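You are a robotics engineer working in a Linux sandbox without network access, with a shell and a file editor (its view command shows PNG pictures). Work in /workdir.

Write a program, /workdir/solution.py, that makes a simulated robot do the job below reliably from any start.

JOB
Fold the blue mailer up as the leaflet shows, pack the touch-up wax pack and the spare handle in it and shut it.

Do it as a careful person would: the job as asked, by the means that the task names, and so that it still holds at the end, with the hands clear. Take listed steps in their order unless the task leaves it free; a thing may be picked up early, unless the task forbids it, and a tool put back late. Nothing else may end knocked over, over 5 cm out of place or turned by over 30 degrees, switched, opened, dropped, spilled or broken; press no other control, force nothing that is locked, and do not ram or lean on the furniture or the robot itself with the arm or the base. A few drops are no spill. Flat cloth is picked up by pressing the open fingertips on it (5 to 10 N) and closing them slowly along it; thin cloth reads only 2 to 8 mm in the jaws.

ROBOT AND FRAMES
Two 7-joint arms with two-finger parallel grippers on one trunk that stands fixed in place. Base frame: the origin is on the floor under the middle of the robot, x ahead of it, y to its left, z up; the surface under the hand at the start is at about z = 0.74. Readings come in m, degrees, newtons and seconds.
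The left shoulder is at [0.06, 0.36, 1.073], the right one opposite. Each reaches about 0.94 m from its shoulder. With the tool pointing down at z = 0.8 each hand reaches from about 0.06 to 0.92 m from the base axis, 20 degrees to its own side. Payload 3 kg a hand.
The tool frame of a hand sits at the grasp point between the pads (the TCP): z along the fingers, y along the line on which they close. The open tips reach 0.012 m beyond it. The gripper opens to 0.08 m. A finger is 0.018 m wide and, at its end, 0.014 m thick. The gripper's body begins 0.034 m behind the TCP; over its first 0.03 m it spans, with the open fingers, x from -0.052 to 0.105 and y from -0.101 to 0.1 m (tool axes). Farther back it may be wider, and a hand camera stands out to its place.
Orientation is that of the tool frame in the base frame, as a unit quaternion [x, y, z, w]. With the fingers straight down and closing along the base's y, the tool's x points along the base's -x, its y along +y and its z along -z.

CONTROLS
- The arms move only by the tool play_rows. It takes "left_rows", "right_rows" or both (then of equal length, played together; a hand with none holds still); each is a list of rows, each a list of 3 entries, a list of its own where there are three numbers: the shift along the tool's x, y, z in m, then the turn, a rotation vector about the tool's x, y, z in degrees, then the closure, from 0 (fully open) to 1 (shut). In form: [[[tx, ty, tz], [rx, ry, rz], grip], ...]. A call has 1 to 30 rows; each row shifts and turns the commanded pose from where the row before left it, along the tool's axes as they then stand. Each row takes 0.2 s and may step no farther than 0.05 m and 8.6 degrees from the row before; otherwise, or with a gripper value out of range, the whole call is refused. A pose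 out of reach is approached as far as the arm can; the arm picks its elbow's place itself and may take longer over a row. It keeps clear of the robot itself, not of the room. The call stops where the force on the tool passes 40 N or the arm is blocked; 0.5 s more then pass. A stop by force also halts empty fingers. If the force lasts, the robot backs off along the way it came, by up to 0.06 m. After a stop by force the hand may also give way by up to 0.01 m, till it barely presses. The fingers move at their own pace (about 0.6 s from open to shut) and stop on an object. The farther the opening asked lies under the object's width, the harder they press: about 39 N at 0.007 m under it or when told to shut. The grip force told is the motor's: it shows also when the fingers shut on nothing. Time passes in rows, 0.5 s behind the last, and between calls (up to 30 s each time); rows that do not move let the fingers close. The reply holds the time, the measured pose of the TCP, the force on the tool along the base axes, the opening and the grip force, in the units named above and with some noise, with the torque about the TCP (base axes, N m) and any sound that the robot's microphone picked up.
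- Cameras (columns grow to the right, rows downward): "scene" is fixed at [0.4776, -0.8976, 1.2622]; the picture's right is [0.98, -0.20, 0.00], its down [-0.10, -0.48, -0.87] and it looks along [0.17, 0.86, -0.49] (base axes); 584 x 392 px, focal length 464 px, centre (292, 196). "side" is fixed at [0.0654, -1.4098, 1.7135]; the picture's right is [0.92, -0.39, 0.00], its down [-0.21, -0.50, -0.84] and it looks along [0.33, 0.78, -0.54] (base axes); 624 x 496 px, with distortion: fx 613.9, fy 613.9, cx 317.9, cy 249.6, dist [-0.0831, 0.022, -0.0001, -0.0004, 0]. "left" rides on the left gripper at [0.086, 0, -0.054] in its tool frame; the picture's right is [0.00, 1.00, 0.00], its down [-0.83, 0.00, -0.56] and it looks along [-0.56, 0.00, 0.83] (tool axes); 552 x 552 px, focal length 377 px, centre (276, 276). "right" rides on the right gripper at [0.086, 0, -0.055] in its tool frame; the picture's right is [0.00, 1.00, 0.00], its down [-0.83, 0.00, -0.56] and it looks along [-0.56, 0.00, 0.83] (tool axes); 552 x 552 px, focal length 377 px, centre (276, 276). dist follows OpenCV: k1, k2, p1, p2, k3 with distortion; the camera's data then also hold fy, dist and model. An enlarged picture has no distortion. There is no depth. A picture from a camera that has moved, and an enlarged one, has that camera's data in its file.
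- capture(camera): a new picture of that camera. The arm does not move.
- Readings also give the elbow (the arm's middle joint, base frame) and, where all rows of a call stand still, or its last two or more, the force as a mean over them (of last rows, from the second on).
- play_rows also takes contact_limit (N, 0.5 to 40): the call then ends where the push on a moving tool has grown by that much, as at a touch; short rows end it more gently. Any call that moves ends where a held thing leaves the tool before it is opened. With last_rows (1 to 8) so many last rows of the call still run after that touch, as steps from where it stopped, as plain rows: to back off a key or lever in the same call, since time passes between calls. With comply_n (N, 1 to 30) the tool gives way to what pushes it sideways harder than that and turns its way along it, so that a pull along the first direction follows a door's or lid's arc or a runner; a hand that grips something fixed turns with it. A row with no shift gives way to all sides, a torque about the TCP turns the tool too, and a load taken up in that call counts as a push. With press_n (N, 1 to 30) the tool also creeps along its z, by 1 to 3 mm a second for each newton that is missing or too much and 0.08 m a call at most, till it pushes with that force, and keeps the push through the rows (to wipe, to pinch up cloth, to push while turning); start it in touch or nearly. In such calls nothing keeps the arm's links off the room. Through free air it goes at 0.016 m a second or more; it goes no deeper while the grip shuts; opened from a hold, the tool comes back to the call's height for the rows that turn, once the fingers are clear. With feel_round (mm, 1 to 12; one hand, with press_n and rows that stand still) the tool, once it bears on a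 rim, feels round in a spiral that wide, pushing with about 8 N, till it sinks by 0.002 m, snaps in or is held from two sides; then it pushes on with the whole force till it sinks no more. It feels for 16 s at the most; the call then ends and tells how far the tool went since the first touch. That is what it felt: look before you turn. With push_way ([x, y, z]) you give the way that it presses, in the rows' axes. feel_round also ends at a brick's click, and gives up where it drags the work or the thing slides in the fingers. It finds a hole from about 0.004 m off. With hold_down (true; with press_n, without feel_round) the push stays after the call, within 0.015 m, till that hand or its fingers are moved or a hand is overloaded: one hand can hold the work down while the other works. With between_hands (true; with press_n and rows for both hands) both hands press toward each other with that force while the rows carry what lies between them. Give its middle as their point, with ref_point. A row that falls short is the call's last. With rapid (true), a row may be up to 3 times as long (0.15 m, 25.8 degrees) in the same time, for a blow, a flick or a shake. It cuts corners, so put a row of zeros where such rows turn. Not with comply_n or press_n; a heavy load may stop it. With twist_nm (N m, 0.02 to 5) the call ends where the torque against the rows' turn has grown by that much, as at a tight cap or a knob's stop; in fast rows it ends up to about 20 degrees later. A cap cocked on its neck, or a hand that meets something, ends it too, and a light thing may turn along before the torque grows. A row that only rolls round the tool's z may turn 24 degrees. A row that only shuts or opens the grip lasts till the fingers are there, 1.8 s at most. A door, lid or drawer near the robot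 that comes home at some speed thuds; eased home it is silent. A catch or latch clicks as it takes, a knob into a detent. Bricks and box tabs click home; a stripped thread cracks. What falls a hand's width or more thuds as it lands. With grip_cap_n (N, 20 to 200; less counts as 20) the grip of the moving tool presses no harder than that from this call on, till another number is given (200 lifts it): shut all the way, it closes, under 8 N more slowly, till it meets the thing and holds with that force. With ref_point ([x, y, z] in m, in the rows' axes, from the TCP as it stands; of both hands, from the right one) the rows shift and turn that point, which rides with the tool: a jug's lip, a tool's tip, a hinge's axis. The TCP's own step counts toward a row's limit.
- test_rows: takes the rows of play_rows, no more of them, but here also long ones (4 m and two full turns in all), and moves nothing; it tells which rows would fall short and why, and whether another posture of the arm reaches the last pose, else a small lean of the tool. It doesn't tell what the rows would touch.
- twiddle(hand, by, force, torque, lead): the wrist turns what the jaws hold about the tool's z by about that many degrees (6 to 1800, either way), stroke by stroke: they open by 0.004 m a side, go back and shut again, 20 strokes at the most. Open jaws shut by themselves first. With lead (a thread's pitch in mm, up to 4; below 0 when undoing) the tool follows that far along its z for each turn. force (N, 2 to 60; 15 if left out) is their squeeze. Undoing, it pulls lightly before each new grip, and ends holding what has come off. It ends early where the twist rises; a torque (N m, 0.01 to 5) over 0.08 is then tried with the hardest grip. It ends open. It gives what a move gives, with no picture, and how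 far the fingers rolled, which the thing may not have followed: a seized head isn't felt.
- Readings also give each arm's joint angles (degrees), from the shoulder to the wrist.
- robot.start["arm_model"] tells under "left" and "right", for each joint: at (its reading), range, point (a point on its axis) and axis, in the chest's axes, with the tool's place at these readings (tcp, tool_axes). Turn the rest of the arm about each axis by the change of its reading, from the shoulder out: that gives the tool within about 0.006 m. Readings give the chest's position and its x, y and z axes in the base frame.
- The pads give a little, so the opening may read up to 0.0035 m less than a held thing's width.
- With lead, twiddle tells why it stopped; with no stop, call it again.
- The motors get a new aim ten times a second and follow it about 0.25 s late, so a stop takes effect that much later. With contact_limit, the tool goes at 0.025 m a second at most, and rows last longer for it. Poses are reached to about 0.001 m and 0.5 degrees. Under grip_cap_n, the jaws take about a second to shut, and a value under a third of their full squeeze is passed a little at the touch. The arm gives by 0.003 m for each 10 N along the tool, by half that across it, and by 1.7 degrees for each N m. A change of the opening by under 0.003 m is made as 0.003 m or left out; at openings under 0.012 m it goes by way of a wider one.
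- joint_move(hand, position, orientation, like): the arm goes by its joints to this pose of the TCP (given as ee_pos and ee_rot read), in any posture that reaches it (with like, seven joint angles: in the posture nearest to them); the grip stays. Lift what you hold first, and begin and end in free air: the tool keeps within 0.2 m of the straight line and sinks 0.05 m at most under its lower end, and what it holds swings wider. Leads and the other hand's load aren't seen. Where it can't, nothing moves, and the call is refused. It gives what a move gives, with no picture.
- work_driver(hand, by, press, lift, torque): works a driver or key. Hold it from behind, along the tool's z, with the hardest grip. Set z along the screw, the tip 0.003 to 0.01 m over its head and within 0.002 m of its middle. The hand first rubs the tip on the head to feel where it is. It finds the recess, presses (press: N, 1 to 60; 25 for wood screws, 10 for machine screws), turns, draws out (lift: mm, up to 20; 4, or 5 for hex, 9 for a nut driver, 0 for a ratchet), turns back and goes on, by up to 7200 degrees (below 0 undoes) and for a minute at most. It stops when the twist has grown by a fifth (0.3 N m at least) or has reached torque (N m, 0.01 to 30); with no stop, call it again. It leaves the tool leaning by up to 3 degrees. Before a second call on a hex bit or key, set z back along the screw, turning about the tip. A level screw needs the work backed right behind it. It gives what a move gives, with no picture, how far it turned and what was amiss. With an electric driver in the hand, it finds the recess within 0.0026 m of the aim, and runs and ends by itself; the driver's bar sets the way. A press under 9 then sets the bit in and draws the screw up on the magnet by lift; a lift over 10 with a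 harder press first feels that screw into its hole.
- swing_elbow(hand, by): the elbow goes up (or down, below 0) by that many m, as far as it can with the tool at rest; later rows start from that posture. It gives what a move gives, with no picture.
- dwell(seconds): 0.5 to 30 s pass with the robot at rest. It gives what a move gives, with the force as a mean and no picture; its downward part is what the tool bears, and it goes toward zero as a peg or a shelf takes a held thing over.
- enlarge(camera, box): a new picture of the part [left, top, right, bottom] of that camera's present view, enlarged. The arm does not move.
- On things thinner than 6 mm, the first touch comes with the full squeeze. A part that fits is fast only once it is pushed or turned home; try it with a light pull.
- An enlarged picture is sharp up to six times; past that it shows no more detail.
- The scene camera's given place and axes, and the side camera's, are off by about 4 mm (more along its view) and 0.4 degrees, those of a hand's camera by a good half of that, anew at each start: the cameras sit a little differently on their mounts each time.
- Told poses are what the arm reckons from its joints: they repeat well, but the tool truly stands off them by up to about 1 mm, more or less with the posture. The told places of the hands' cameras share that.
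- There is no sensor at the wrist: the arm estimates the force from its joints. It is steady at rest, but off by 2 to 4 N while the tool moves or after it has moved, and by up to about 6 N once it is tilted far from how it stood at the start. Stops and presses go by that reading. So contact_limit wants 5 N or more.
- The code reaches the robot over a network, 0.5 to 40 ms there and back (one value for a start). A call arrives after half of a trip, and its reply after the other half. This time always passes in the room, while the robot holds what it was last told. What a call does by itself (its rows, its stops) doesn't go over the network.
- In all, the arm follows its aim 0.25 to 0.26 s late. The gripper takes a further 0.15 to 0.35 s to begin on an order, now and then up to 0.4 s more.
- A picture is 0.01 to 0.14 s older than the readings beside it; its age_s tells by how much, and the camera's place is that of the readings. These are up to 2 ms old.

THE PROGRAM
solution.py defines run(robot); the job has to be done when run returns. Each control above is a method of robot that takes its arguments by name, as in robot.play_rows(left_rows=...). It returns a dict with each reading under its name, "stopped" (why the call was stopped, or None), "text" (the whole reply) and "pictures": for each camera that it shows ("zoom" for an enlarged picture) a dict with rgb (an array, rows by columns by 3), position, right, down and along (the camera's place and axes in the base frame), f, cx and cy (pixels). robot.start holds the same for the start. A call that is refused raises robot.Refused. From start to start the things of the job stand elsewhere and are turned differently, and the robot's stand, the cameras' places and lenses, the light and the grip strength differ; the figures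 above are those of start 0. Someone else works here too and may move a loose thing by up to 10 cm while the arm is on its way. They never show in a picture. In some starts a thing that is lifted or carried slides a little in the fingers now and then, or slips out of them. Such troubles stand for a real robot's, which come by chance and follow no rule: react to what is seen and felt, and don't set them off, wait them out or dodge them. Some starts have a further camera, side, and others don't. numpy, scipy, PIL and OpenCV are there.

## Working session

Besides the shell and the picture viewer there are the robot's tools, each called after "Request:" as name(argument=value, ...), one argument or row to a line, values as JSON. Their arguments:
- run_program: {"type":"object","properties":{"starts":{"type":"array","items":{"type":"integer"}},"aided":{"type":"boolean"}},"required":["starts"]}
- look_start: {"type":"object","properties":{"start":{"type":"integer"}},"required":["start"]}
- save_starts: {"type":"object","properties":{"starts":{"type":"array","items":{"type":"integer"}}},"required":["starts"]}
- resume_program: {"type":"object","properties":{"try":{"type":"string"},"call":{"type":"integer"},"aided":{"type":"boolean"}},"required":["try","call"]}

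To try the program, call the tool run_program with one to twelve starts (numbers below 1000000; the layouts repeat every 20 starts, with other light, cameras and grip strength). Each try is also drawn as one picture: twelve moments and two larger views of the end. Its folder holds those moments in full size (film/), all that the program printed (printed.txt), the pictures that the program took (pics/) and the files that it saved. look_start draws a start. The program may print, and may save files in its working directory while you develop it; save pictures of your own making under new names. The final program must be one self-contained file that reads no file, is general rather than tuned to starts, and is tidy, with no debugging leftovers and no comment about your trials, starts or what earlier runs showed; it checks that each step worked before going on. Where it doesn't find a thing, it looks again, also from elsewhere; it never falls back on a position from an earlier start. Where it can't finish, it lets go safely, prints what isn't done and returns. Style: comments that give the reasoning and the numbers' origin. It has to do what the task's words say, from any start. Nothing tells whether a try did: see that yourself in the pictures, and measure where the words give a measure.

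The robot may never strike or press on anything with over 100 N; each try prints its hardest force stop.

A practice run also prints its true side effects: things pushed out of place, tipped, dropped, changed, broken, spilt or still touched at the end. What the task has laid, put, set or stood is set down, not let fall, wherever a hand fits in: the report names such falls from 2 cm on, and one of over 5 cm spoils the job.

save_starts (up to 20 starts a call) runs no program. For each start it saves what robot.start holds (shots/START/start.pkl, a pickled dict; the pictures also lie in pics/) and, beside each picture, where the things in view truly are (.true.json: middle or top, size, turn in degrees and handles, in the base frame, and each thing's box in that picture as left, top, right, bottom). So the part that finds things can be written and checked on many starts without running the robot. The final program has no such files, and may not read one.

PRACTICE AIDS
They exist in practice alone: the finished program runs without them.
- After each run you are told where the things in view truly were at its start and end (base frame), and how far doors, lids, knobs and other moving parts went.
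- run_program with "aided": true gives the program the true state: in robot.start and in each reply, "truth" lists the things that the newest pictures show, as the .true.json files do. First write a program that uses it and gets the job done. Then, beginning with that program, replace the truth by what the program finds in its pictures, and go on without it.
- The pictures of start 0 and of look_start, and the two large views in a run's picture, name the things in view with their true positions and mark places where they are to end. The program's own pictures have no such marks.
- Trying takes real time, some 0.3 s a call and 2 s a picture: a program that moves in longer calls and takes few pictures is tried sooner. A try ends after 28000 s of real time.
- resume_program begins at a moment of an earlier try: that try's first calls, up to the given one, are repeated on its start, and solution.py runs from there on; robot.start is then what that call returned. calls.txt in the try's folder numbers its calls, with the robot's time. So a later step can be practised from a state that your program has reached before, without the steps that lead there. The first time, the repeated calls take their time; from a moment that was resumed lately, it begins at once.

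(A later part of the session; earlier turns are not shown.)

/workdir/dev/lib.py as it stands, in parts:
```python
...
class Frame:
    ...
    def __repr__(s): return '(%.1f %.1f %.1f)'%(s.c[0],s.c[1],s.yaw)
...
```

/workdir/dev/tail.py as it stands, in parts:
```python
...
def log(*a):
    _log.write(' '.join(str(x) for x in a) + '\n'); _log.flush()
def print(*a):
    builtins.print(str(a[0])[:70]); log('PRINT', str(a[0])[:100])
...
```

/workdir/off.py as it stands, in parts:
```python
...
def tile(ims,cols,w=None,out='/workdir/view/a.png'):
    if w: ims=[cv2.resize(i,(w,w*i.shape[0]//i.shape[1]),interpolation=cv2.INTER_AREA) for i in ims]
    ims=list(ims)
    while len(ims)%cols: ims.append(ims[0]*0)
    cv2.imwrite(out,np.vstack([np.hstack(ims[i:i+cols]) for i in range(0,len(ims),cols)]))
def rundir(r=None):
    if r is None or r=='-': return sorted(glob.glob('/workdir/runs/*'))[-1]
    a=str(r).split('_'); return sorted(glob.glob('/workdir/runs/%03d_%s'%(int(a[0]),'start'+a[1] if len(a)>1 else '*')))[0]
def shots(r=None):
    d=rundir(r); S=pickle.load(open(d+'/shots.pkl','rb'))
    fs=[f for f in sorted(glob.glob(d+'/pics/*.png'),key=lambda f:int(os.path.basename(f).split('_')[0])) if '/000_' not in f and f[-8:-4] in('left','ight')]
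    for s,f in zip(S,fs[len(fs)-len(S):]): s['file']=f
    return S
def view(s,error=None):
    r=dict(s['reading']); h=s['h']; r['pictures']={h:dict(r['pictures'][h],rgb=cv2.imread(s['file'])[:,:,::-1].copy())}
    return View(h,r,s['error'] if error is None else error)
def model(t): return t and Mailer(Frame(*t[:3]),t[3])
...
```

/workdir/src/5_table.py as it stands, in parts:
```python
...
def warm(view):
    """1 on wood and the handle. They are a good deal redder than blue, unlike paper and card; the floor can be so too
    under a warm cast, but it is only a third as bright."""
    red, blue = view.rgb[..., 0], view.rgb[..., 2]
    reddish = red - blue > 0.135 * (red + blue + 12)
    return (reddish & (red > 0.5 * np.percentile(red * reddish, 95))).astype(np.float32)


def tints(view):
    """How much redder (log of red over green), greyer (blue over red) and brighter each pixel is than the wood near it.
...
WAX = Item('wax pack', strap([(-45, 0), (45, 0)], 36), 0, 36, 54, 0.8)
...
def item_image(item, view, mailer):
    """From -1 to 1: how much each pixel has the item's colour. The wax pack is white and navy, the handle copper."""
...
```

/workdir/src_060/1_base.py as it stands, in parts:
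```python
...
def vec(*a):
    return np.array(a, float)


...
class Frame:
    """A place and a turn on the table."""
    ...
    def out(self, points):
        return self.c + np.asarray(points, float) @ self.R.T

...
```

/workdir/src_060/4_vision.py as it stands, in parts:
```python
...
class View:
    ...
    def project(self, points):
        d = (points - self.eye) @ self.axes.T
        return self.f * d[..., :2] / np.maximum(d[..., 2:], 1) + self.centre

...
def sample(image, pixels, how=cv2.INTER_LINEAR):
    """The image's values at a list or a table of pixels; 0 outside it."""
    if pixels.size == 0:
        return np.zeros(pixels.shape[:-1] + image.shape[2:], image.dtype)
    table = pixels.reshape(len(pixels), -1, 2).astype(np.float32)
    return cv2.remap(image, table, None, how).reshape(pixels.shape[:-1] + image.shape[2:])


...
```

Request:
run_program(
  starts=[21,24,25,26,27,29],
  aided=true,
)

```text
start 21: the program ran to its end; ended at 132 s after 94 calls; force stops 0; side effects: none; picture: runs/061_start21/film.png
truly, at the start (base frame, m): blue mailer middle [0.618, 0.028, 0.741], turned -172.0 degrees; touch-up wax pack middle [0.531, -0.269, 0.749], turned -47.0 degrees; blue mailer inside top [0.618, 0.024, 0.743], turned -172.0 degrees; spare handle middle [0.684, 0.35, 0.749], turned 131.0 degrees; blue mailer tuck flap middle [0.654, -0.216, 0.741], turned to -0.0 degrees (shut 90.0, open 0.0); blue mailer front wall middle [0.606, 0.112, 0.741], turned to 0.0 degrees (shut 90.0, open 0.0); blue mailer right front ear middle [0.493, 0.094, 0.741], turned to -0.0 degrees (shut 90.0, open 0.0); blue mailer lid middle [0.643, -0.137, 0.741], turned to -0.0 degrees (shut 90.0, open 0.0); blue mailer right lid wing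 middle [0.539, -0.153, 0.741], turned to 0.0 degrees (shut 90.0, open 0.0); blue mailer left lid wing middle [0.746, -0.122, 0.741], turned to 0.0 degrees (shut 90.0, open 0.0); blue mailer left front ear middle [0.718, 0.127, 0.741], turned to -0.0 degrees (shut 90.0, open 0.0); blue mailer back wall middle [0.63, -0.055, 0.741], turned to -0.0 degrees (shut 90.0, open 0.0); blue mailer right outer wall middle [0.495, 0.01, 0.741], turned to -0.0 degrees (shut 90.0, open 0.0); blue mailer right back ear middle [0.518, -0.071, 0.741], turned to 0.0 degrees (shut 90.0, open 0.0); blue mailer right wall top middle [0.462, 0.005, 0.741], turned to -0.0 degrees (shut 90.0, open 0.0); blue mailer right inner wall middle [0.429, 0.0, 0.741], turned to -0.0 degrees (shut 90.0, open 0.0)
truly, at the end (base frame, m): blue mailer middle [0.618, 0.028, 0.741], turned -172.0 degrees; touch-up wax pack middle [0.531, -0.269, 0.749], turned -47.0 degrees; blue mailer inside top [0.618, 0.024, 0.743], turned -172.0 degrees; spare handle middle [0.684, 0.35, 0.749], turned 131.0 degrees; blue mailer right lid wing middle [0.539, -0.153, 0.741], turned to 0.0 degrees (shut 90.0, open 0.0); blue mailer tuck flap middle [0.654, -0.216, 0.741], turned to -0.0 degrees (shut 90.0, open 0.0); blue mailer lid middle [0.643, -0.137, 0.741], turned to -0.0 degrees (shut 90.0, open 0.0); blue mailer right back ear middle [0.518, -0.071, 0.741], turned to 0.0 degrees (shut 90.0, open 0.0); blue mailer back wall middle [0.63, -0.055, 0.741], turned to -0.0 degrees (shut 90.0, open 0.0); blue mailer front wall middle [0.606, 0.112, 0.741], turned to 0.0 degrees (shut 90.0, open 0.0); blue mailer right front ear middle [0.493, 0.094, 0.741], turned to -0.0 degrees (shut 90.0, open 0.0); blue mailer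 left lid wing middle [0.746, -0.122, 0.741], turned to 0.0 degrees (shut 90.0, open 0.0); blue mailer left front ear middle [0.718, 0.127, 0.741], turned to -0.0 degrees (shut 90.0, open 0.0); blue mailer right outer wall middle [0.495, 0.01, 0.741], turned to -0.0 degrees (shut 90.0, open 0.0); blue mailer right wall top middle [0.462, 0.005, 0.741], turned to -0.0 degrees (shut 90.0, open 0.0); blue mailer right inner wall middle [0.429, 0.0, 0.741], turned to -0.0 degrees (shut 90.0, open 0.0)
truly, parts that move: blue mailer tuck flap turns from 90 (shut) to 0 (open) degrees: -0 at the start, -0 to -0 on the way, -0 at the end; blue mailer front wall turns from 90 (shut) to 0 (open) degrees: 0 at the start, 0 to 0 on the way, 0 at the end; blue mailer right front ear turns from 90 (shut) to 0 (open) degrees: -0 at the start, -0 to -0 on the way, -0 at the end; blue mailer lid turns from 90 (shut) to 0 (open) degrees: -0 at the start, -0 to -0 on the way, -0 at the end; blue mailer right lid wing turns from 90 (shut) to 0 (open) degrees: 0 at the start, 0 to 0 on the way, 0 at the end; blue mailer left lid wing turns from 90 (shut) to 0 (open) degrees: 0 at the start, 0 to 0 on the way, 0 at the end; blue mailer left front ear turns from 90 (shut) to 0 (open) degrees: -0 at the start, -0 to -0 on the way, -0 at the end; blue mailer back wall turns from 90 (shut) to 0 (open) degrees: -0 at the start, -0 to -0 on the way, -0 at the end
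setting the wax pack aside: the wax pack is not where it was
setting the wax pack aside: the wax pack is not where it was
setting the wax pack aside: the wax pack is not where it was
setting the wax pack aside: the wax pack is not where it was
Not done: setting the wax pack aside, setting the handle aside, foldin

start 24: the program ran to its end; ended at 1059 s after 661 calls; force stops 0; side effects: none; picture: runs/061_start24/film.png
truly, at the start (base frame, m): blue mailer middle [0.612, -0.032, 0.741], turned -85.0 degrees; touch-up wax pack middle [0.696, -0.341, 0.749], turned 76.0 degrees; blue mailer inside top [0.616, -0.032, 0.743], turned -85.0 degrees; spare handle middle [0.811, 0.152, 0.749], turned -1.0 degrees; blue mailer right front ear middle [0.539, -0.152, 0.741], turned to -0.0 degrees (shut 90.0, open 0.0); blue mailer left inner wall middle [0.597, 0.158, 0.741], turned to 0.0 degrees (shut 90.0, open 0.0); blue mailer left wall top middle [0.599, 0.125, 0.741], turned to 0.0 degrees (shut 90.0, open 0.0); blue mailer left outer wall middle [0.602, 0.092, 0.741], turned to -0.0 degrees (shut 90.0, open 0.0); blue mailer left front ear middle [0.52, 0.074, 0.741], turned to -0.0 degrees (shut 90.0, open 0.0); blue mailer right wall top middle [0.625, -0.189, 0.741], turned to 0.0 degrees (shut 90.0, open 0.0); blue mailer right inner wall middle [0.628, -0.223, 0.741], turned to 0.0 degrees (shut 90.0, open 0.0); blue mailer left back ear middle [0.686, 0.088, 0.741], turned to 0.0 degrees (shut 90.0, open 0.0); blue mailer right outer wall middle [0.622, -0.156, 0.741], turned to -0.0 degrees (shut 90.0, open 0.0); blue mailer front wall middle [0.528, -0.039, 0.741], turned to 0.0 degrees (shut 90.0, open 0.0); blue mailer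 left lid wing middle [0.771, 0.086, 0.741], turned to 0.0 degrees (shut 90.0, open 0.0); blue mailer back wall middle [0.697, -0.025, 0.741], turned to -0.0 degrees (shut 90.0, open 0.0)
truly, at the end (base frame, m): blue mailer middle [0.604, 0.001, 0.741], turned -90.0 degrees; touch-up wax pack middle [0.629, 0.0, 0.752], turned 89.0 degrees; blue mailer inside top [0.608, 0.001, 0.743], turned -90.0 degrees; spare handle middle [0.593, 0.003, 0.752], turned 89.0 degrees; blue mailer right wall top middle [0.603, -0.089, 0.803], turned to 88.8 degrees (shut 90.0, open 0.0); blue mailer left wall top middle [0.604, 0.092, 0.803], turned to 88.8 degrees (shut 90.0, open 0.0); blue mailer lid middle [0.604, 0.001, 0.8], turned to 91.3 degrees (shut 90.0, open 0.0); blue mailer right lid wing middle [0.604, -0.08, 0.778], turned to 92.0 degrees (shut 90.0, open 0.0); blue mailer left lid wing middle [0.605, 0.084, 0.778], turned to 89.9 degrees (shut 90.0, open 0.0); blue mailer right back ear middle [0.633, -0.089, 0.77], turned to 89.5 degrees (shut 90.0, open 0.0); blue mailer right inner wall middle [0.603, -0.085, 0.773], turned to 90.5 degrees (shut 90.0, open 0.0); blue mailer right outer wall middle [0.603, -0.092, 0.772], turned to 89.5 degrees (shut 90.0, open 0.0); blue mailer left back ear middle [0.633, 0.092, 0.77], turned to 89.5 degrees (shut 90.0, open 0.0); blue mailer left outer wall middle [0.604, 0.095, 0.772], turned to 89.5 degrees (shut 90.0, open 0.0); blue mailer left inner wall middle [0.604, 0.088, 0.773], turned to 90.5 degrees (shut 90.0, open 0.0); blue mailer right front ear middle [0.573, -0.089, 0.771], turned to 89.5 degrees (shut 90.0, open 0.0)
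truly, parts that move: blue mailer right front ear turns from 90 (shut) to 0 (open) degrees: -0 at the start, -0.5 to 154.4 on the way, 89.5 at the end; blue mailer left inner wall turns from 90 (shut) to 0 (open) degrees: 0 at the start, 0 to 106.6 on the way, 90.5 at the end; blue mailer left wall top turns from 90 (shut) to 0 (open) degrees: 0 at the start, -0.1 to 99.4 on the way, 88.8 at the end; blue mailer left outer wall turns from 90 (shut) to 0 (open) degrees: -0 at the start, -1 to 90.4 on the way, 89.5 at the end; blue mailer left front ear turns from 90 (shut) to 0 (open) degrees: -0 at the start, -0.5 to 150.3 on the way, 89.5 at the end; blue mailer right wall top turns from 90 (shut) to 0 (open) degrees: 0 at the start, 0 to 97.3 on the way, 88.8 at the end; blue mailer right inner wall turns from 90 (shut) to 0 (open) degrees: 0 at the start, 0 to 107.4 on the way, 90.5 at the end; blue mailer left back ear turns from 90 (shut) to 0 (open) degrees: 0 at the start, -28.1 to 151.6 on the way, 89.5 at the end
The mailer is folded, packed and shut.

start 25: the program ran to its end; ended at 1044 s after 633 calls; force stops 0; side effects: none; picture: runs/061_start25/film.png
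truly, at the start (base frame, m): blue mailer middle [0.592, -0.147, 0.741], turned -66.0 degrees; touch-up wax pack middle [0.54, -0.447, 0.749], turned -150.0 degrees; blue mailer inside top [0.596, -0.146, 0.743], turned -66.0 degrees; spare handle middle [0.711, 0.24, 0.749], turned -163.0 degrees; blue mailer right front ear middle [0.562, -0.285, 0.741], turned to -0.0 degrees (shut 90.0, open 0.0); blue mailer front wall middle [0.515, -0.181, 0.741], turned to 0.0 degrees (shut 90.0, open 0.0); blue mailer right outer wall middle [0.643, -0.261, 0.741], turned to -0.0 degrees (shut 90.0, open 0.0); blue mailer right wall top middle [0.656, -0.292, 0.741], turned to 0.0 degrees (shut 90.0, open 0.0); blue mailer right inner wall middle [0.67, -0.322, 0.741], turned to 0.0 degrees (shut 90.0, open 0.0); blue mailer left inner wall middle [0.515, 0.027, 0.741], turned to 0.0 degrees (shut 90.0, open 0.0); blue mailer left front ear middle [0.47, -0.077, 0.741], turned to -0.0 degrees (shut 90.0, open 0.0); blue mailer left wall top middle [0.528, -0.003, 0.741], turned to 0.0 degrees (shut 90.0, open 0.0); blue mailer right back ear middle [0.714, -0.218, 0.741], turned to 0.0 degrees (shut 90.0, open 0.0); blue mailer left outer wall middle [0.542, -0.034, 0.741], turned to -0.0 degrees (shut 90.0, open 0.0); blue mailer back wall middle [0.67, -0.113, 0.741], turned to -0.0 degrees (shut 90.0, open 0.0); blue mailer left back ear middle [0.622, -0.01, 0.741], turned to 0.0 degrees (shut 90.0, open 0.0)
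truly, at the end (base frame, m): blue mailer middle [0.596, -0.002, 0.741], turned -90.0 degrees; touch-up wax pack middle [0.62, -0.005, 0.752], turned -90.0 degrees; blue mailer inside top [0.6, -0.002, 0.743], turned -90.0 degrees; spare handle middle [0.586, -0.001, 0.752], turned 89.0 degrees; blue mailer right wall top middle [0.597, -0.092, 0.803], turned to 88.4 degrees (shut 90.0, open 0.0); blue mailer left wall top middle [0.595, 0.088, 0.803], turned to 88.8 degrees (shut 90.0, open 0.0); blue mailer lid middle [0.596, -0.002, 0.8], turned to 91.2 degrees (shut 90.0, open 0.0); blue mailer right lid wing middle [0.597, -0.083, 0.778], turned to 93.2 degrees (shut 90.0, open 0.0); blue mailer left lid wing middle [0.596, 0.079, 0.778], turned to 92.1 degrees (shut 90.0, open 0.0); blue mailer right inner wall middle [0.597, -0.089, 0.773], turned to 90.9 degrees (shut 90.0, open 0.0); blue mailer right outer wall middle [0.597, -0.096, 0.772], turned to 89.5 degrees (shut 90.0, open 0.0); blue mailer left back ear middle [0.625, 0.088, 0.77], turned to 89.5 degrees (shut 90.0, open 0.0); blue mailer right back ear middle [0.626, -0.092, 0.77], turned to 89.5 degrees (shut 90.0, open 0.0); blue mailer left inner wall middle [0.595, 0.084, 0.773], turned to 90.5 degrees (shut 90.0, open 0.0); blue mailer left outer wall middle [0.595, 0.091, 0.772], turned to 89.5 degrees (shut 90.0, open 0.0); blue mailer right front ear middle [0.566, -0.093, 0.771], turned to 89.5 degrees (shut 90.0, open 0.0)
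truly, parts that move: blue mailer right front ear turns from 90 (shut) to 0 (open) degrees: -0 at the start, -0 to 153.6 on the way, 89.5 at the end; blue mailer front wall turns from 90 (shut) to 0 (open) degrees: 0 at the start, 0 to 134.1 on the way, 89.2 at the end; blue mailer right outer wall turns from 90 (shut) to 0 (open) degrees: -0 at the start, -0 to 90.4 on the way, 89.5 at the end; blue mailer right wall top turns from 90 (shut) to 0 (open) degrees: 0 at the start, 0 to 97.8 on the way, 88.4 at the end; blue mailer right inner wall turns from 90 (shut) to 0 (open) degrees: 0 at the start, 0 to 110.9 on the way, 90.9 at the end; blue mailer left inner wall turns from 90 (shut) to 0 (open) degrees: 0 at the start, 0 to 110.8 on the way, 90.5 at the end; blue mailer left front ear turns from 90 (shut) to 0 (open) degrees: -0 at the start, -0 to 150 on the way, 89.5 at the end; blue mailer left wall top turns from 90 (shut) to 0 (open) degrees: 0 at the start, -0.2 to 99.4 on the way, 88.8 at the end
The mailer is folded, packed and shut.

start 26: the program ran to its end; ended at 1049 s after 648 calls; force stops 1, the hardest at 40 N; side effects: none; picture: runs/061_start26/film.png
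truly, at the start (base frame, m): blue mailer middle [0.582, 0.053, 0.741], turned -140.0 degrees; touch-up wax pack middle [0.666, -0.348, 0.749], turned 30.0 degrees; blue mailer inside top [0.585, 0.05, 0.743], turned -140.0 degrees; spare handle middle [0.74, 0.389, 0.749], turned 68.0 degrees; blue mailer left front ear middle [0.616, 0.19, 0.741], turned to -0.0 degrees (shut 90.0, open 0.0); blue mailer front wall middle [0.528, 0.117, 0.741], turned to 0.0 degrees (shut 90.0, open 0.0); blue mailer left outer wall middle [0.677, 0.133, 0.741], turned to -0.0 degrees (shut 90.0, open 0.0); blue mailer left wall top middle [0.703, 0.155, 0.741], turned to 0.0 degrees (shut 90.0, open 0.0); blue mailer left inner wall middle [0.729, 0.176, 0.741], turned to 0.0 degrees (shut 90.0, open 0.0); blue mailer right lid wing middle [0.611, -0.143, 0.741], turned to 0.0 degrees (shut 90.0, open 0.0); blue mailer left back ear middle [0.723, 0.063, 0.741], turned to 0.0 degrees (shut 90.0, open 0.0); blue mailer tuck flap middle [0.741, -0.136, 0.741], turned to -0.0 degrees (shut 90.0, open 0.0); blue mailer right back ear middle [0.549, -0.084, 0.741], turned to 0.0 degrees (shut 90.0, open 0.0); blue mailer lid middle [0.69, -0.075, 0.741], turned to -0.0 degrees (shut 90.0, open 0.0); blue mailer right front ear middle [0.442, 0.043, 0.741], turned to -0.0 degrees (shut 90.0, open 0.0); blue mailer back wall middle [0.637, -0.012, 0.741], turned to -0.0 degrees (shut 90.0, open 0.0)
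truly, at the end (base frame, m): blue mailer middle [0.605, -0.003, 0.741], turned -90.0 degrees; touch-up wax pack middle [0.631, -0.006, 0.752], turned 89.0 degrees; blue mailer inside top [0.609, -0.003, 0.743], turned -90.0 degrees; spare handle middle [0.596, 0.002, 0.752], turned 90.0 degrees; blue mailer left wall top middle [0.605, 0.087, 0.803], turned to 86.8 degrees (shut 90.0, open 0.0); blue mailer right wall top middle [0.604, -0.093, 0.803], turned to 88.5 degrees (shut 90.0, open 0.0); blue mailer lid middle [0.605, -0.003, 0.8], turned to 91.3 degrees (shut 90.0, open 0.0); blue mailer right lid wing middle [0.605, -0.084, 0.778], turned to 92.3 degrees (shut 90.0, open 0.0); blue mailer left lid wing middle [0.606, 0.079, 0.778], turned to 91.5 degrees (shut 90.0, open 0.0); blue mailer left inner wall middle [0.605, 0.084, 0.773], turned to 92.5 degrees (shut 90.0, open 0.0); blue mailer right back ear middle [0.634, -0.093, 0.77], turned to 89.5 degrees (shut 90.0, open 0.0); blue mailer right inner wall middle [0.604, -0.089, 0.773], turned to 90.8 degrees (shut 90.0, open 0.0); blue mailer right outer wall middle [0.604, -0.096, 0.772], turned to 89.5 degrees (shut 90.0, open 0.0); blue mailer left back ear middle [0.635, 0.087, 0.77], turned to 89.5 degrees (shut 90.0, open 0.0); blue mailer left outer wall middle [0.605, 0.091, 0.772], turned to 89.6 degrees (shut 90.0, open 0.0); blue mailer left front ear middle [0.574, 0.088, 0.771], turned to 89.5 degrees (shut 90.0, open 0.0)
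truly, parts that move: blue mailer left front ear turns from 90 (shut) to 0 (open) degrees: -0 at the start, -0 to 150.7 on the way, 89.5 at the end; blue mailer front wall turns from 90 (shut) to 0 (open) degrees: 0 at the start, 0 to 132.9 on the way, 89.2 at the end; blue mailer left outer wall turns from 90 (shut) to 0 (open) degrees: -0 at the start, -0 to 90.4 on the way, 89.6 at the end; blue mailer left wall top turns from 90 (shut) to 0 (open) degrees: 0 at the start, 0 to 99.2 on the way, 86.8 at the end; blue mailer left inner wall turns from 90 (shut) to 0 (open) degrees: 0 at the start, 0 to 106 on the way, 92.5 at the end; blue mailer right lid wing turns from 90 (shut) to 0 (open) degrees: 0 at the start, 0 to 160.6 on the way, 92.3 at the end; blue mailer left back ear turns from 90 (shut) to 0 (open) degrees: 0 at the start, -27.8 to 148.6 on the way, 89.5 at the end; blue mailer tuck flap turns from 90 (shut) to 0 (open) degrees: -0 at the start, -0 to 116.1 on the way, 88.3 at the end
rolling the left side wall in: stopped in row 1 (left hand): the force
The mailer is folded, packed and shut.

start 27: the program ran to its end; ended at 984 s after 598 calls; force stops 0; side effects: none; picture: runs/061_start27/film.png
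truly, at the start (base frame, m): blue mailer middle [0.685, 0.013, 0.741], turned 139.0 degrees; touch-up wax pack middle [0.832, -0.311, 0.749], turned 129.0 degrees; blue mailer inside top [0.682, 0.01, 0.743], turned 139.0 degrees; spare handle middle [0.539, 0.306, 0.749], turned 25.0 degrees; blue mailer left lid wing middle [0.653, -0.182, 0.741], turned to 0.0 degrees (shut 90.0, open 0.0); blue mailer right inner wall middle [0.541, 0.139, 0.741], turned to 0.0 degrees (shut 90.0, open 0.0); blue mailer left back ear middle [0.716, -0.125, 0.741], turned to 0.0 degrees (shut 90.0, open 0.0); blue mailer lid middle [0.574, -0.113, 0.741], turned to -0.0 degrees (shut 90.0, open 0.0); blue mailer tuck flap middle [0.522, -0.173, 0.741], turned to -0.0 degrees (shut 90.0, open 0.0); blue mailer right wall top middle [0.566, 0.117, 0.741], turned to 0.0 degrees (shut 90.0, open 0.0); blue mailer back wall middle [0.629, -0.051, 0.741], turned to -0.0 degrees (shut 90.0, open 0.0); blue mailer right outer wall middle [0.592, 0.095, 0.741], turned to -0.0 degrees (shut 90.0, open 0.0); blue mailer right front ear middle [0.654, 0.15, 0.741], turned to -0.0 degrees (shut 90.0, open 0.0); blue mailer left outer wall middle [0.778, -0.069, 0.741], turned to -0.0 degrees (shut 90.0, open 0.0); blue mailer right back ear middle [0.545, 0.025, 0.741], turned to 0.0 degrees (shut 90.0, open 0.0); blue mailer left wall top middle [0.804, -0.091, 0.741], turned to 0.0 degrees (shut 90.0, open 0.0)
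truly, at the end (base frame, m): blue mailer middle [0.597, -0.002, 0.741], turned -91.0 degrees; touch-up wax pack middle [0.622, -0.005, 0.752], turned -93.0 degrees; blue mailer inside top [0.601, -0.002, 0.743], turned -91.0 degrees; spare handle middle [0.586, -0.001, 0.752], turned 87.0 degrees; blue mailer right wall top middle [0.596, -0.092, 0.803], turned to 88.6 degrees (shut 90.0, open 0.0); blue mailer left wall top middle [0.598, 0.089, 0.803], turned to 88.9 degrees (shut 90.0, open 0.0); blue mailer lid middle [0.597, -0.002, 0.8], turned to 91.3 degrees (shut 90.0, open 0.0); blue mailer right lid wing middle [0.597, -0.083, 0.778], turned to 91.0 degrees (shut 90.0, open 0.0); blue mailer left lid wing middle [0.599, 0.081, 0.778], turned to 89.2 degrees (shut 90.0, open 0.0); blue mailer right back ear middle [0.626, -0.092, 0.77], turned to 89.5 degrees (shut 90.0, open 0.0); blue mailer right inner wall middle [0.596, -0.088, 0.773], turned to 90.7 degrees (shut 90.0, open 0.0); blue mailer right outer wall middle [0.596, -0.095, 0.772], turned to 89.5 degrees (shut 90.0, open 0.0); blue mailer left outer wall middle [0.598, 0.092, 0.772], turned to 89.5 degrees (shut 90.0, open 0.0); blue mailer left inner wall middle [0.598, 0.085, 0.773], turned to 90.4 degrees (shut 90.0, open 0.0); blue mailer left back ear middle [0.628, 0.088, 0.77], turned to 89.5 degrees (shut 90.0, open 0.0); blue mailer right front ear middle [0.566, -0.091, 0.771], turned to 89.5 degrees (shut 90.0, open 0.0)
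truly, parts that move: blue mailer left lid wing turns from 90 (shut) to 0 (open) degrees: 0 at the start, 0 to 155.3 on the way, 89.2 at the end; blue mailer right inner wall turns from 90 (shut) to 0 (open) degrees: 0 at the start, 0 to 106.4 on the way, 90.7 at the end; blue mailer left back ear turns from 90 (shut) to 0 (open) degrees: 0 at the start, -27.8 to 151.7 on the way, 89.5 at the end; blue mailer lid turns from 90 (shut) to 0 (open) degrees: -0 at the start, -107.2 to 91.3 on the way, 91.3 at the end; blue mailer tuck flap turns from 90 (shut) to 0 (open) degrees: -0 at the start, -0.2 to 117.4 on the way, 88.3 at the end; blue mailer right wall top turns from 90 (shut) to 0 (open) degrees: 0 at the start, -0.2 to 96.6 on the way, 88.6 at the end; blue mailer back wall turns from 90 (shut) to 0 (open) degrees: -0 at the start, -0 to 148.4 on the way, 91.2 at the end; blue mailer right outer wall turns from 90 (shut) to 0 (open) degrees: -0 at the start, -0.2 to 90.4 on the way, 89.5 at the end
The mailer is folded, packed and shut.

start 29: the program ran to its end; ended at 1015 s after 606 calls; force stops 0; side effects: none; picture: runs/061_start29/film.png
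truly, at the start (base frame, m): blue mailer middle [0.667, -0.207, 0.741], turned 26.0 degrees; touch-up wax pack middle [0.68, -0.497, 0.749], turned -21.0 degrees; blue mailer inside top [0.665, -0.203, 0.743], turned 26.0 degrees; spare handle middle [0.691, 0.174, 0.749], turned 66.0 degrees; blue mailer tuck flap middle [0.558, 0.014, 0.741], turned to -0.0 degrees (shut 90.0, open 0.0); blue mailer left inner wall middle [0.496, -0.291, 0.741], turned to -0.0 degrees (shut 90.0, open 0.0); blue mailer left wall top middle [0.526, -0.277, 0.741], turned to -0.0 degrees (shut 90.0, open 0.0); blue mailer left outer wall middle [0.556, -0.262, 0.741], turned to -0.0 degrees (shut 90.0, open 0.0); blue mailer lid middle [0.593, -0.057, 0.741], turned to -0.0 degrees (shut 90.0, open 0.0); blue mailer left front ear middle [0.602, -0.332, 0.741], turned to -0.0 degrees (shut 90.0, open 0.0); blue mailer left lid wing middle [0.5, -0.103, 0.741], turned to 0.0 degrees (shut 90.0, open 0.0); blue mailer left back ear middle [0.529, -0.183, 0.741], turned to 0.0 degrees (shut 90.0, open 0.0); blue mailer right lid wing middle [0.687, -0.01, 0.741], turned to 0.0 degrees (shut 90.0, open 0.0); blue mailer back wall middle [0.63, -0.131, 0.741], turned to -0.0 degrees (shut 90.0, open 0.0); blue mailer front wall middle [0.704, -0.283, 0.741], turned to 0.0 degrees (shut 90.0, open 0.0); blue mailer right back ear middle [0.733, -0.082, 0.741], turned to 0.0 degrees (shut 90.0, open 0.0)
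truly, at the end (base frame, m): blue mailer middle [0.645, 0.002, 0.741], turned -90.0 degrees; touch-up wax pack middle [0.672, 0.0, 0.752], turned 89.0 degrees; blue mailer inside top [0.649, 0.002, 0.743], turned -90.0 degrees; spare handle middle [0.637, 0.007, 0.752], turned 89.0 degrees; blue mailer right wall top middle [0.645, -0.088, 0.803], turned to 80.5 degrees (shut 90.0, open 0.0); blue mailer left wall top middle [0.646, 0.092, 0.803], turned to 88.6 degrees (shut 90.0, open 0.0); blue mailer lid middle [0.645, 0.002, 0.8], turned to 91.2 degrees (shut 90.0, open 0.0); blue mailer right lid wing middle [0.646, -0.079, 0.778], turned to 93.5 degrees (shut 90.0, open 0.0); blue mailer left lid wing middle [0.647, 0.083, 0.778], turned to 92.3 degrees (shut 90.0, open 0.0); blue mailer right inner wall middle [0.645, -0.084, 0.774], turned to 98.7 degrees (shut 90.0, open 0.0); blue mailer right back ear middle [0.674, -0.088, 0.77], turned to 89.5 degrees (shut 90.0, open 0.0); blue mailer right outer wall middle [0.645, -0.092, 0.772], turned to 89.6 degrees (shut 90.0, open 0.0); blue mailer left back ear middle [0.675, 0.092, 0.77], turned to 89.5 degrees (shut 90.0, open 0.0); blue mailer left inner wall middle [0.646, 0.088, 0.773], turned to 90.7 degrees (shut 90.0, open 0.0); blue mailer left outer wall middle [0.646, 0.095, 0.772], turned to 89.5 degrees (shut 90.0, open 0.0); blue mailer right front ear middle [0.614, -0.088, 0.771], turned to 89.5 degrees (shut 90.0, open 0.0)
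truly, parts that move: blue mailer tuck flap turns from 90 (shut) to 0 (open) degrees: -0 at the start, -0 to 119.3 on the way, 88.3 at the end; blue mailer left inner wall turns from 90 (shut) to 0 (open) degrees: -0 at the start, -0 to 107.8 on the way, 90.7 at the end; blue mailer left wall top turns from 90 (shut) to 0 (open) degrees: -0 at the start, -0.2 to 99.5 on the way, 88.6 at the end; blue mailer left outer wall turns from 90 (shut) to 0 (open) degrees: -0 at the start, -1.4 to 90.4 on the way, 89.5 at the end; blue mailer lid turns from 90 (shut) to 0 (open) degrees: -0 at the start, -106 to 91.3 on the way, 91.2 at the end; blue mailer left front ear turns from 90 (shut) to 0 (open) degrees: -0 at the start, -0.3 to 148.1 on the way, 89.5 at the end; blue mailer left lid wing turns from 90 (shut) to 0 (open) degrees: 0 at the start, 0 to 161 on the way, 92.3 at the end; blue mailer left back ear turns from 90 (shut) to 0 (open) degrees: 0 at the start, -27.3 to 152.7 on the way, 89.5 at the end
setting the handle aside: the jaws missed the handle
The mailer is folded, packed and shut.
```

```bash
cd /workdir; ./S 61; ./L 61_21 40
```

```text
#### 061_start21
== 1 setting the wax pack aside  #24 t=28 peak=3
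PRINT setting the wax pack aside: the wax pack is not where it was
PRINT setting the wax pack aside: the wax pack is not where it was
PRINT setting the wax pack aside: the wax pack is not where it was
PRINT setting the wax pack aside: the wax pack is not where it was
PRINT Not done: setting the wax pack aside, setting the handle aside, folding the front wall, starting the
END #94 t=132 peak=3 cpu=5
#### 061_start24
== 6 turning the box to the robot  #242 t=368 peak=30
  #267 right hand out of reach, approached as far as the arm can: row 1 [0.576, 0.165, 1.057] [13.1, -2.3, 4.6, 125.9, 17.2, 49.3, -67.7] [0.508, -0.0
== 20 shutting the lid  #591 t=960 peak=3
PRINT The mailer is folded, packed and shut.
END #661 t=1059 peak=21 cpu=19
#### 061_start25
== 6 turning the box to the robot  #238 t=369 peak=32
  #259 right hand out of reach, approached as far as the arm can: row 1 [0.576, 0.164, 1.057] [10.9, -2.1, 6.8, 125.6, 17.4, 49.7, -67.7] [0.503, -0.0
== 20 shutting the lid  #571 t=950 peak=3
PRINT The mailer is folded, packed and shut.
END #633 t=1044 peak=17 cpu=19
#### 061_start26
== 6 turning the box to the robot  #215 t=328 peak=31
  #236 left hand out of reach, approached as far as the arm can: row 1 [0.499, 0.036, 0.885] [70.9, 17.1, -31.8, 132.8, -23.7, 27.0, -26.8] [0.553, -0
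== 14 rolling the left side wall in  #413 t=677 peak=10
  STOP #430 stopped in row 1 (left hand): the force on the tool passed its limit at 40 N (the readings [-1.6  3.6  3.1] [-1.4 -0.2 -1. ]
PRINT rolling the left side wall in: stopped in row 1 (left hand): the force on the tool passed its limit 
== 19 packing the handle  #550 t=907 peak=5
  #576 left hand out of reach, approached as far as the arm can: row 1 [0.597, 0.002, 0.822] [52.2, 36.5, -18.1, 110.4, 11.4, 28.5, -61.6] [0.578, -0.
== 20 shutting the lid  #580 t=949 peak=5
PRINT The mailer is folded, packed and shut.
END #648 t=1048 peak=18 cpu=20
#### 061_start27
== 6 turning the box to the robot  #196 t=310 peak=28
  #218 left hand out of reach, approached as far as the arm can: row 1 [0.506, 0.036, 0.885] [69.8, 18.2, -31.1, 130.8, -17.7, 29.2, -32.9] [0.552, -0
== 19 packing the handle  #504 t=848 peak=3
  #528 left hand out of reach, approached as far as the arm can: row 1 [0.591, 0.0, 0.822] [52.7, 35.8, -18.0, 111.5, 11.4, 27.9, -61.9] [0.574, -0.16
== 20 shutting the lid  #532 t=887 peak=2
PRINT The mailer is folded, packed and shut.
END #598 t=984 peak=16 cpu=18
#### 061_start29
== 2 setting the handle aside  #21 t=27 peak=0
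PRINT setting the handle aside: the jaws missed the handle
== 6 turning the box to the robot  #205 t=331 peak=30
  #227 right hand out of reach, approached as far as the arm can: row 1 [0.614, 0.164, 1.057] [1.0, 3.9, 15.9, 118.5, 15.1, 50.8, -67.0] [0.542, -0.03
== 20 shutting the lid  #538 t=913 peak=4
PRINT The mailer is folded, packed and shut.
END #606 t=1014 peak=17 cpu=19
/workdir/runs/061_start21
== 0 finding the blank  #0 t=0 peak=0
  v0,1,2,3,4,5 wax pack (532.1 -268.9 133.3) 0.96 ([0.531, -0.269, 0.749], -47.0)
  v0,1,2,3,4,5 handle (684.4 350.2 132.0) 0.85 ([0.684, 0.35, 0.749], 131.0)
  edge 438.25257387489097 {'left': array([-0.1, -2.3, -2.4,  3.6, -1.9,  1.6]), 'right': array([ 1.1,  1.4, -1.2,  0.7,  1.8, -1.7])} (617.9 27.7 -171.5) err[0.2 0.6 0.0]
== 1 setting the wax pack aside  #24 t=28 peak=3
  v6 wax pack (529.4 -266.0 132.7) 0.85 ([0.531, -0.269, 0.749], -47.0)
  v7 wax pack (526.9 -263.5 132.8) 0.78 ([0.531, -0.269, 0.749], -47.0)
PRINT setting the wax pack aside: the wax pack is not where it was
  v8,9,10,11 wax pack (532.5 -268.9 133.2) 0.97 ([0.531, -0.269, 0.749], -47.0)
  v12 wax pack (526.8 -263.4 132.8) 0.79 ([0.531, -0.269, 0.749], -47.0)
PRINT setting the wax pack aside: the wax pack is not where it was
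  v13,14,15,16 wax pack (532.5 -269.2 132.7) 0.96 ([0.531, -0.269, 0.749], -47.0)
  v17 wax pack (526.8 -263.4 133.0) 0.77 ([0.531, -0.269, 0.749], -47.0)
PRINT setting the wax pack aside: the wax pack is not where it was
  v18,19,20,21 wax pack (532.5 -268.9 133.3) 0.97 ([0.531, -0.269, 0.749], -47.0)
  v22 wax pack (526.3 -262.9 132.9) 0.77 ([0.531, -0.269, 0.749], -47.0)
PRINT setting the wax pack aside: the wax pack is not where it was
PRINT Not done: setting the wax pack aside, setting the handle aside, folding the front wall, starting the
END #94 t=132 peak=3 cpu=5
```

```bash
cd /workdir && cat > x/c6.py <<'E'
from off import *
import re
ims=[]
for r,k in (('61_21',7),('61_21',12),('61_24',None)):
    S=shots(r); ks=[int(m.group(1)) for m in re.finditer(r'  v(\d+) wax pack \(',open(rundir(r)+'/log.txt').read())]
    s=S[k or ks[-1]]; v=view(s); T=s['truth']['touch-up wax pack']; F=Frame(*(1000*vec(*T['centre'][:2])),T['yaw'])
    img=item_image(WAX,v,model(s['prior']))
    a=cv2.imread(s['file']); b=cv2.cvtColor(((img+1)*127).astype(np.uint8),cv2.COLOR_GRAY2BGR)
    for p in WAX.pieces:
        cv2.polylines(b,[v.project(F.out(np.pad(p,((0,0),(0,1)),constant_values=18))).astype(np.int32)],True,(0,0,255))
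    ims+=[a,b]
tile(ims,4,330)
E
./r x/c6.py; ./L 61_29 12 | head -14; grep -n "wax pack (" runs/061_start2[4-9]/log.txt | cut -c1-140
```

```text
/workdir/runs/061_start29
  v80,81 0.75 0s (647.2 3.5 -90.2) err[-0.2 2.2 0.3] F90 L-61 B89 be+89 be-89 fe-89 fe+89 o+90 t+81 i+98 o-90 t-81(89) i-98(91) w-91 w+94 T59
  v82 handle (770.3 409.9 0.4) 0.91 ([0.77, 0.41, 0.749], 0.0)
  v83 0.84 0s (647.1 6.8 -90.5) err[-3.4 2.0 -0.0] F90 L-61 B89 be+89 be-89 fe-89 fe+89 o+90 t+81 i+98 o-90 t-81(89) i-98(91) w-93 w+92 T60
== 20 shutting the lid  #538 t=913 peak=4
  v85,86 0.73 0s (647.2 4.0 -90.2) err[-0.7 1.9 0.1] F90 L-60 B89 be+89 be-89 fe-89 fe+89 o+90 t+81 i+98 o-90 t-81(89) i-98(91) w-92 w+94 T60
  v87 0.83 0s (647.4 6.7 -90.6) err[-3.3 2.3 -0.1] F90 L-61 B89 be+89 be-89 fe-89 fe+89 o+90 t+81 i+98 o-90 t-81(89) i-98(91) w-92 w+92 T60
  v88 0.81 0s (647.5 6.9 -90.8) err[-3.4 2.4 -0.3] F90 L-60 B89 be+89 be-89 fe-89 fe+89 o+90 t+81 i+98 o-90 t-81(89) i-98(91) w-94 w+92 T60
  v89 0.65 0s (648.4 6.5 -91.2) err[-3.0 3.3 -0.7] F90 L18 B91 be+89 be-89 fe-89 fe+89 o+90 t+81 i+98 o-90 t-81(89) i-98(91) w-94 w+91(94) T59
  v90,91 0.74 1s (646.9 3.1 -90.3) err[-1.1 1.5 0.0] F89 L82 B92 be+89 be-89 fe-89 fe+89 o+90 t+81 i+98 o-90 t-81(89) i-98(91) w-92 w+92 T95
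  v92,93,94,95,96,97 0.74 2s (646.5 2.3 -90.4) err[-0.3 1.2 -0.0] F89 L86(91) B91 be+89 be-89 fe-89 fe+89 o+90 t+81 i+98 o-90 t-81(89) i-98(91) w-92 w+92 T89
PRINT The mailer is folded, packed and shut.
END #606 t=1014 peak=17 cpu=19
runs/061_start24/log.txt:2:  v0,1,2,3,4,5 wax pack (697.7 -340.9 76.6) 0.98 ([0.696, -0.341, 0.749], 76.0)
runs/061_start24/log.txt:6:  v6 wax pack (696.6 -340.9 76.4) 0.99 ([0.696, -0.341, 0.749], 76.0)
runs/061_start24/log.txt:80:  v81 wax pack (698.5 -443.8 -0.3) 0.99 ([0.699, -0.444, 0.749], 0.0)
runs/061_start25/log.txt:2:  v0,1,2,3,4,5 wax pack (541.2 -447.8 30.2) 0.98 ([0.54, -0.447, 0.749], -150.0)
runs/061_start25/log.txt:6:  v6 wax pack (540.2 -446.6 30.0) 0.99 ([0.54, -0.447, 0.749], -150.0)
runs/061_start25/log.txt:82:  v81 wax pack (621.9 -411.2 -0.2) 0.99 ([0.621, -0.411, 0.749], 180.0)
runs/061_start26/log.txt:2:  v0,1,2,3,4,5 wax pack (667.8 -348.9 29.3) 0.95 ([0.666, -0.348, 0.749], 30.0)
runs/061_start26/log.txt:6:  v6 wax pack (666.2 -346.7 30.2) 0.95 ([0.666, -0.348, 0.749], 30.0)
runs/061_start26/log.txt:7:  v7 wax pack (666.2 -346.7 30.2) 0.95 ([0.666, -0.348, 0.749], 30.0)
runs/061_start26/log.txt:87:  v82 wax pack (719.8 -409.6 0.1) 0.98 ([0.719, -0.41, 0.749], 0.0)
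runs/061_start27/log.txt:2:  v0,1,2,3,4,5 wax pack (833.0 -311.4 129.1) 0.98 ([0.832, -0.311, 0.749], 129.0)
runs/061_start27/log.txt:6:  v6 wax pack (832.5 -311.0 129.2) 0.99 ([0.832, -0.311, 0.749], 129.0)
runs/061_start27/log.txt:77:  v73 wax pack (783.9 -411.2 -0.3) 0.98 ([0.784, -0.412, 0.749], 180.0)
runs/061_start29/log.txt:2:  v0,1,2,3,4,5 wax pack (684.3 -498.2 159.7) 0.98 ([0.68, -0.497, 0.749], -21.0)
runs/061_start29/log.txt:83:  v77 wax pack (681.9 -496.2 159.9) 0.97 ([0.68, -0.497, 0.749], -21.0)
```

View /workdir/view/a.png

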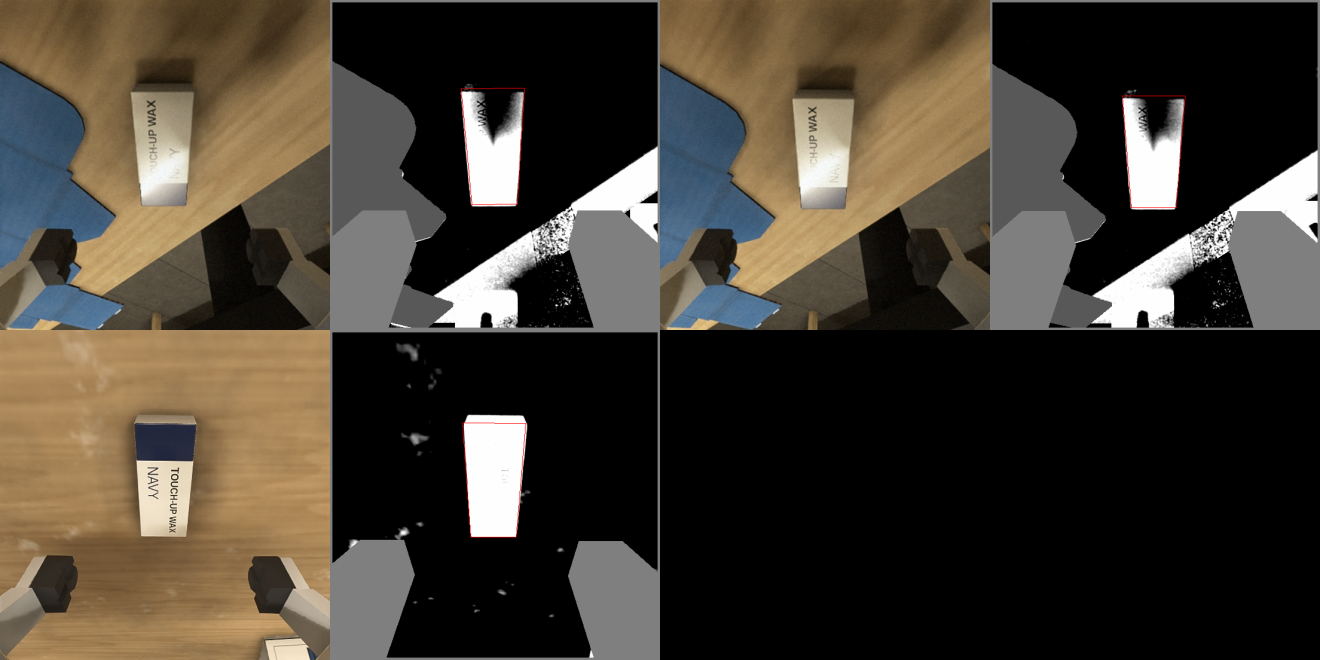

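```bash
cd /workdir && cat > x/c7.py <<'E'
from off import *
import re
ims=[]
for r,k in (('61_21',7),('61_26',6),('61_24',6),('61_29',77)):
    S=shots(r); s=S[k]; v=view(s); T=s['truth']['touch-up wax pack']; F=Frame(*(1000*vec(*T['centre'][:2])),T['yaw'])
    red,grey,br=tints(v)
    for y,z in ((0,18),(32,0)):
        px=v.project(F.out([(x,y,z) for x in ((-40,-30,-15,0,15,30,40) if z else (-60,-30,0,30,60))]))
        print(r,y,'grey',sample(grey.astype(np.float32),px).round(2).tolist().__repr__()[:0],*['%.2f'%a for a in sample(grey.astype(np.float32),px)],'red',*['%.2f'%a for a in sample(red.astype(np.float32),px)],'br',*['%.2f'%a for a in sample(br.astype(np.float32),px)])
    print(np.median(v.rgb[warm(v)>0],axis=0), sample(v.rgb,v.project(F.out([(x,0,18) for x in (-40,-20,0,20,40)]))).round().tolist())
    ims+=[cv2.cvtColor(np.clip((a*k2+0.3)*255,0,255).astype(np.uint8),cv2.COLOR_GRAY2BGR) for a,k2 in ((grey,2),(-red,4))]
tile(ims,4,330)
E
./r x/c7.py; grep -h -A12 "== 20" runs/061_start2[4-7]/log.txt | grep -o "v[0-9,]* 0\.[0-9]* \| L[89][0-9()]*" | paste -sd' '; sed -n 1,12p runs/061_start29/log.txt | cut -c1-150
```

```text
61_21 0 grey  0.44 0.44 0.50 0.36 0.08 0.02 0.00 red -0.14 -0.14 -0.19 -0.14 -0.04 -0.01 -0.00 br 0.05 0.26 0.65 0.64 0.29 0.15 0.00
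61_21 32 grey  -0.00 0.00 -0.01 0.00 0.00 red 0.01 -0.00 0.01 -0.00 -0.00 br -0.00 -0.01 -0.05 0.02 0.10
[140.5 114.6  76.1] [[167.0, 161.0, 152.0], [242.0, 242.0, 239.0], [229.0, 224.0, 206.0], [180.0, 169.0, 141.0], [140.0, 128.0, 103.0]]
61_26 0 grey  1.03 0.29 -0.19 0.04 0.43 0.38 0.35 red -0.32 -0.08 0.04 -0.02 -0.17 -0.15 -0.14 br -0.93 -0.52 0.57 0.15 0.78 0.54 0.45
61_26 32 grey  -0.02 -0.01 -0.01 0.00 -0.01 red 0.01 -0.00 0.00 -0.00 0.00 br -0.05 -0.00 -0.06 -0.01 -0.05
[168.9 142.  100.1] [[33.0, 41.0, 66.0], [228.0, 226.0, 214.0], [234.0, 234.0, 219.0], [215.0, 211.0, 189.0], [197.0, 189.0, 161.0]]
61_24 0 grey  0.98 0.80 0.27 0.30 0.35 0.40 0.41 red -0.30 -0.23 -0.11 -0.13 -0.14 -0.16 -0.16 br -0.94 -1.19 0.50 0.55 0.59 0.52 0.51
61_24 32 grey  -0.00 -0.01 -0.01 0.01 0.01 red -0.00 -0.00 0.00 -0.00 -0.01 br 0.02 0.02 -0.00 -0.01 0.01
[147.2 116.9  78.5] [[26.0, 30.0, 45.0], [183.0, 168.0, 145.0], [205.0, 190.0, 162.0], [219.0, 205.0, 179.0], [228.0, 213.0, 187.0]]
61_29 0 grey  1.03 0.80 0.52 0.55 0.57 0.59 0.57 red -0.30 -0.22 -0.26 -0.27 -0.28 -0.28 -0.26 br -0.96 -0.97 0.72 0.76 0.77 0.78 0.76
61_29 32 grey  -0.03 -0.01 -0.01 -0.01 0.03 red 0.01 0.01 -0.00 -0.00 -0.01 br -0.03 -0.02 -0.02 -0.07 0.04
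[215.6 162.2 103.7] [[50.0, 52.0, 76.0], [246.0, 238.0, 211.0], [254.0, 252.0, 221.0], [255.0, 249.0, 220.0], [255.0, 243.0, 209.0]]
v89,90 0.79  v91 0.85  v92 0.86  v93 0.71  v94,95 0.76   L83 v96,97,98,99,100,101 0.77   L87(91) v90,91 0.80  v92 0.83  v93 0.84  v94 0.71  v95,96 0.76   L83 v97,98,99,100,101,102 0.79   L87(91) v90,91 0.70  v92 0.81  v93 0.82  v94 0.73  v95,96 0.70   L81 v97,98,99,100,101,102 0.71   L86(91) v81,82 0.79  v83 0.83  v84 0.86  v85 0.74  v86,87 0.74   L83 v88,89,90,91,92,93 0.76   L88(91)
== 0 finding the blank  #0 t=0 peak=0
  v0,1,2,3,4,5 wax pack (684.3 -498.2 159.7) 0.98 ([0.68, -0.497, 0.749], -21.0)
  v0,1,2,3,4,5 handle (691.8 175.9 65.9) 0.86 ([0.691, 0.174, 0.749], 66.0)
  edge 488.2943704237093 {'left': array([ 0.6, -1.8,  2.2,  3.4,  0.4,  5.7]), 'right': array([-0.7,  2.3, -2.4,  1.4,  1. ,  0.4])} (668.0 -206.2 26.
== 1 setting the wax pack aside  #21 t=27 peak=4
== 2 setting the handle aside  #21 t=27 peak=0
  v6 handle (692.3 174.3 66.1) 0.92 ([0.691, 0.174, 0.749], 66.0)
PRINT setting the handle aside: the jaws missed the handle
  v7,8,9,10 handle (772.4 222.0 63.0) 0.90 ([0.771, 0.22, 0.749], 63.0)
  v11 handle (772.2 219.8 62.9) 0.91 ([0.771, 0.22, 0.749], 63.0)
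== 3 folding the front wall  #66 t=93 peak=3
  v12,13 0.94 0s (667.5 -206.4 26.3) err[0.6 0.3 -0.1]
```

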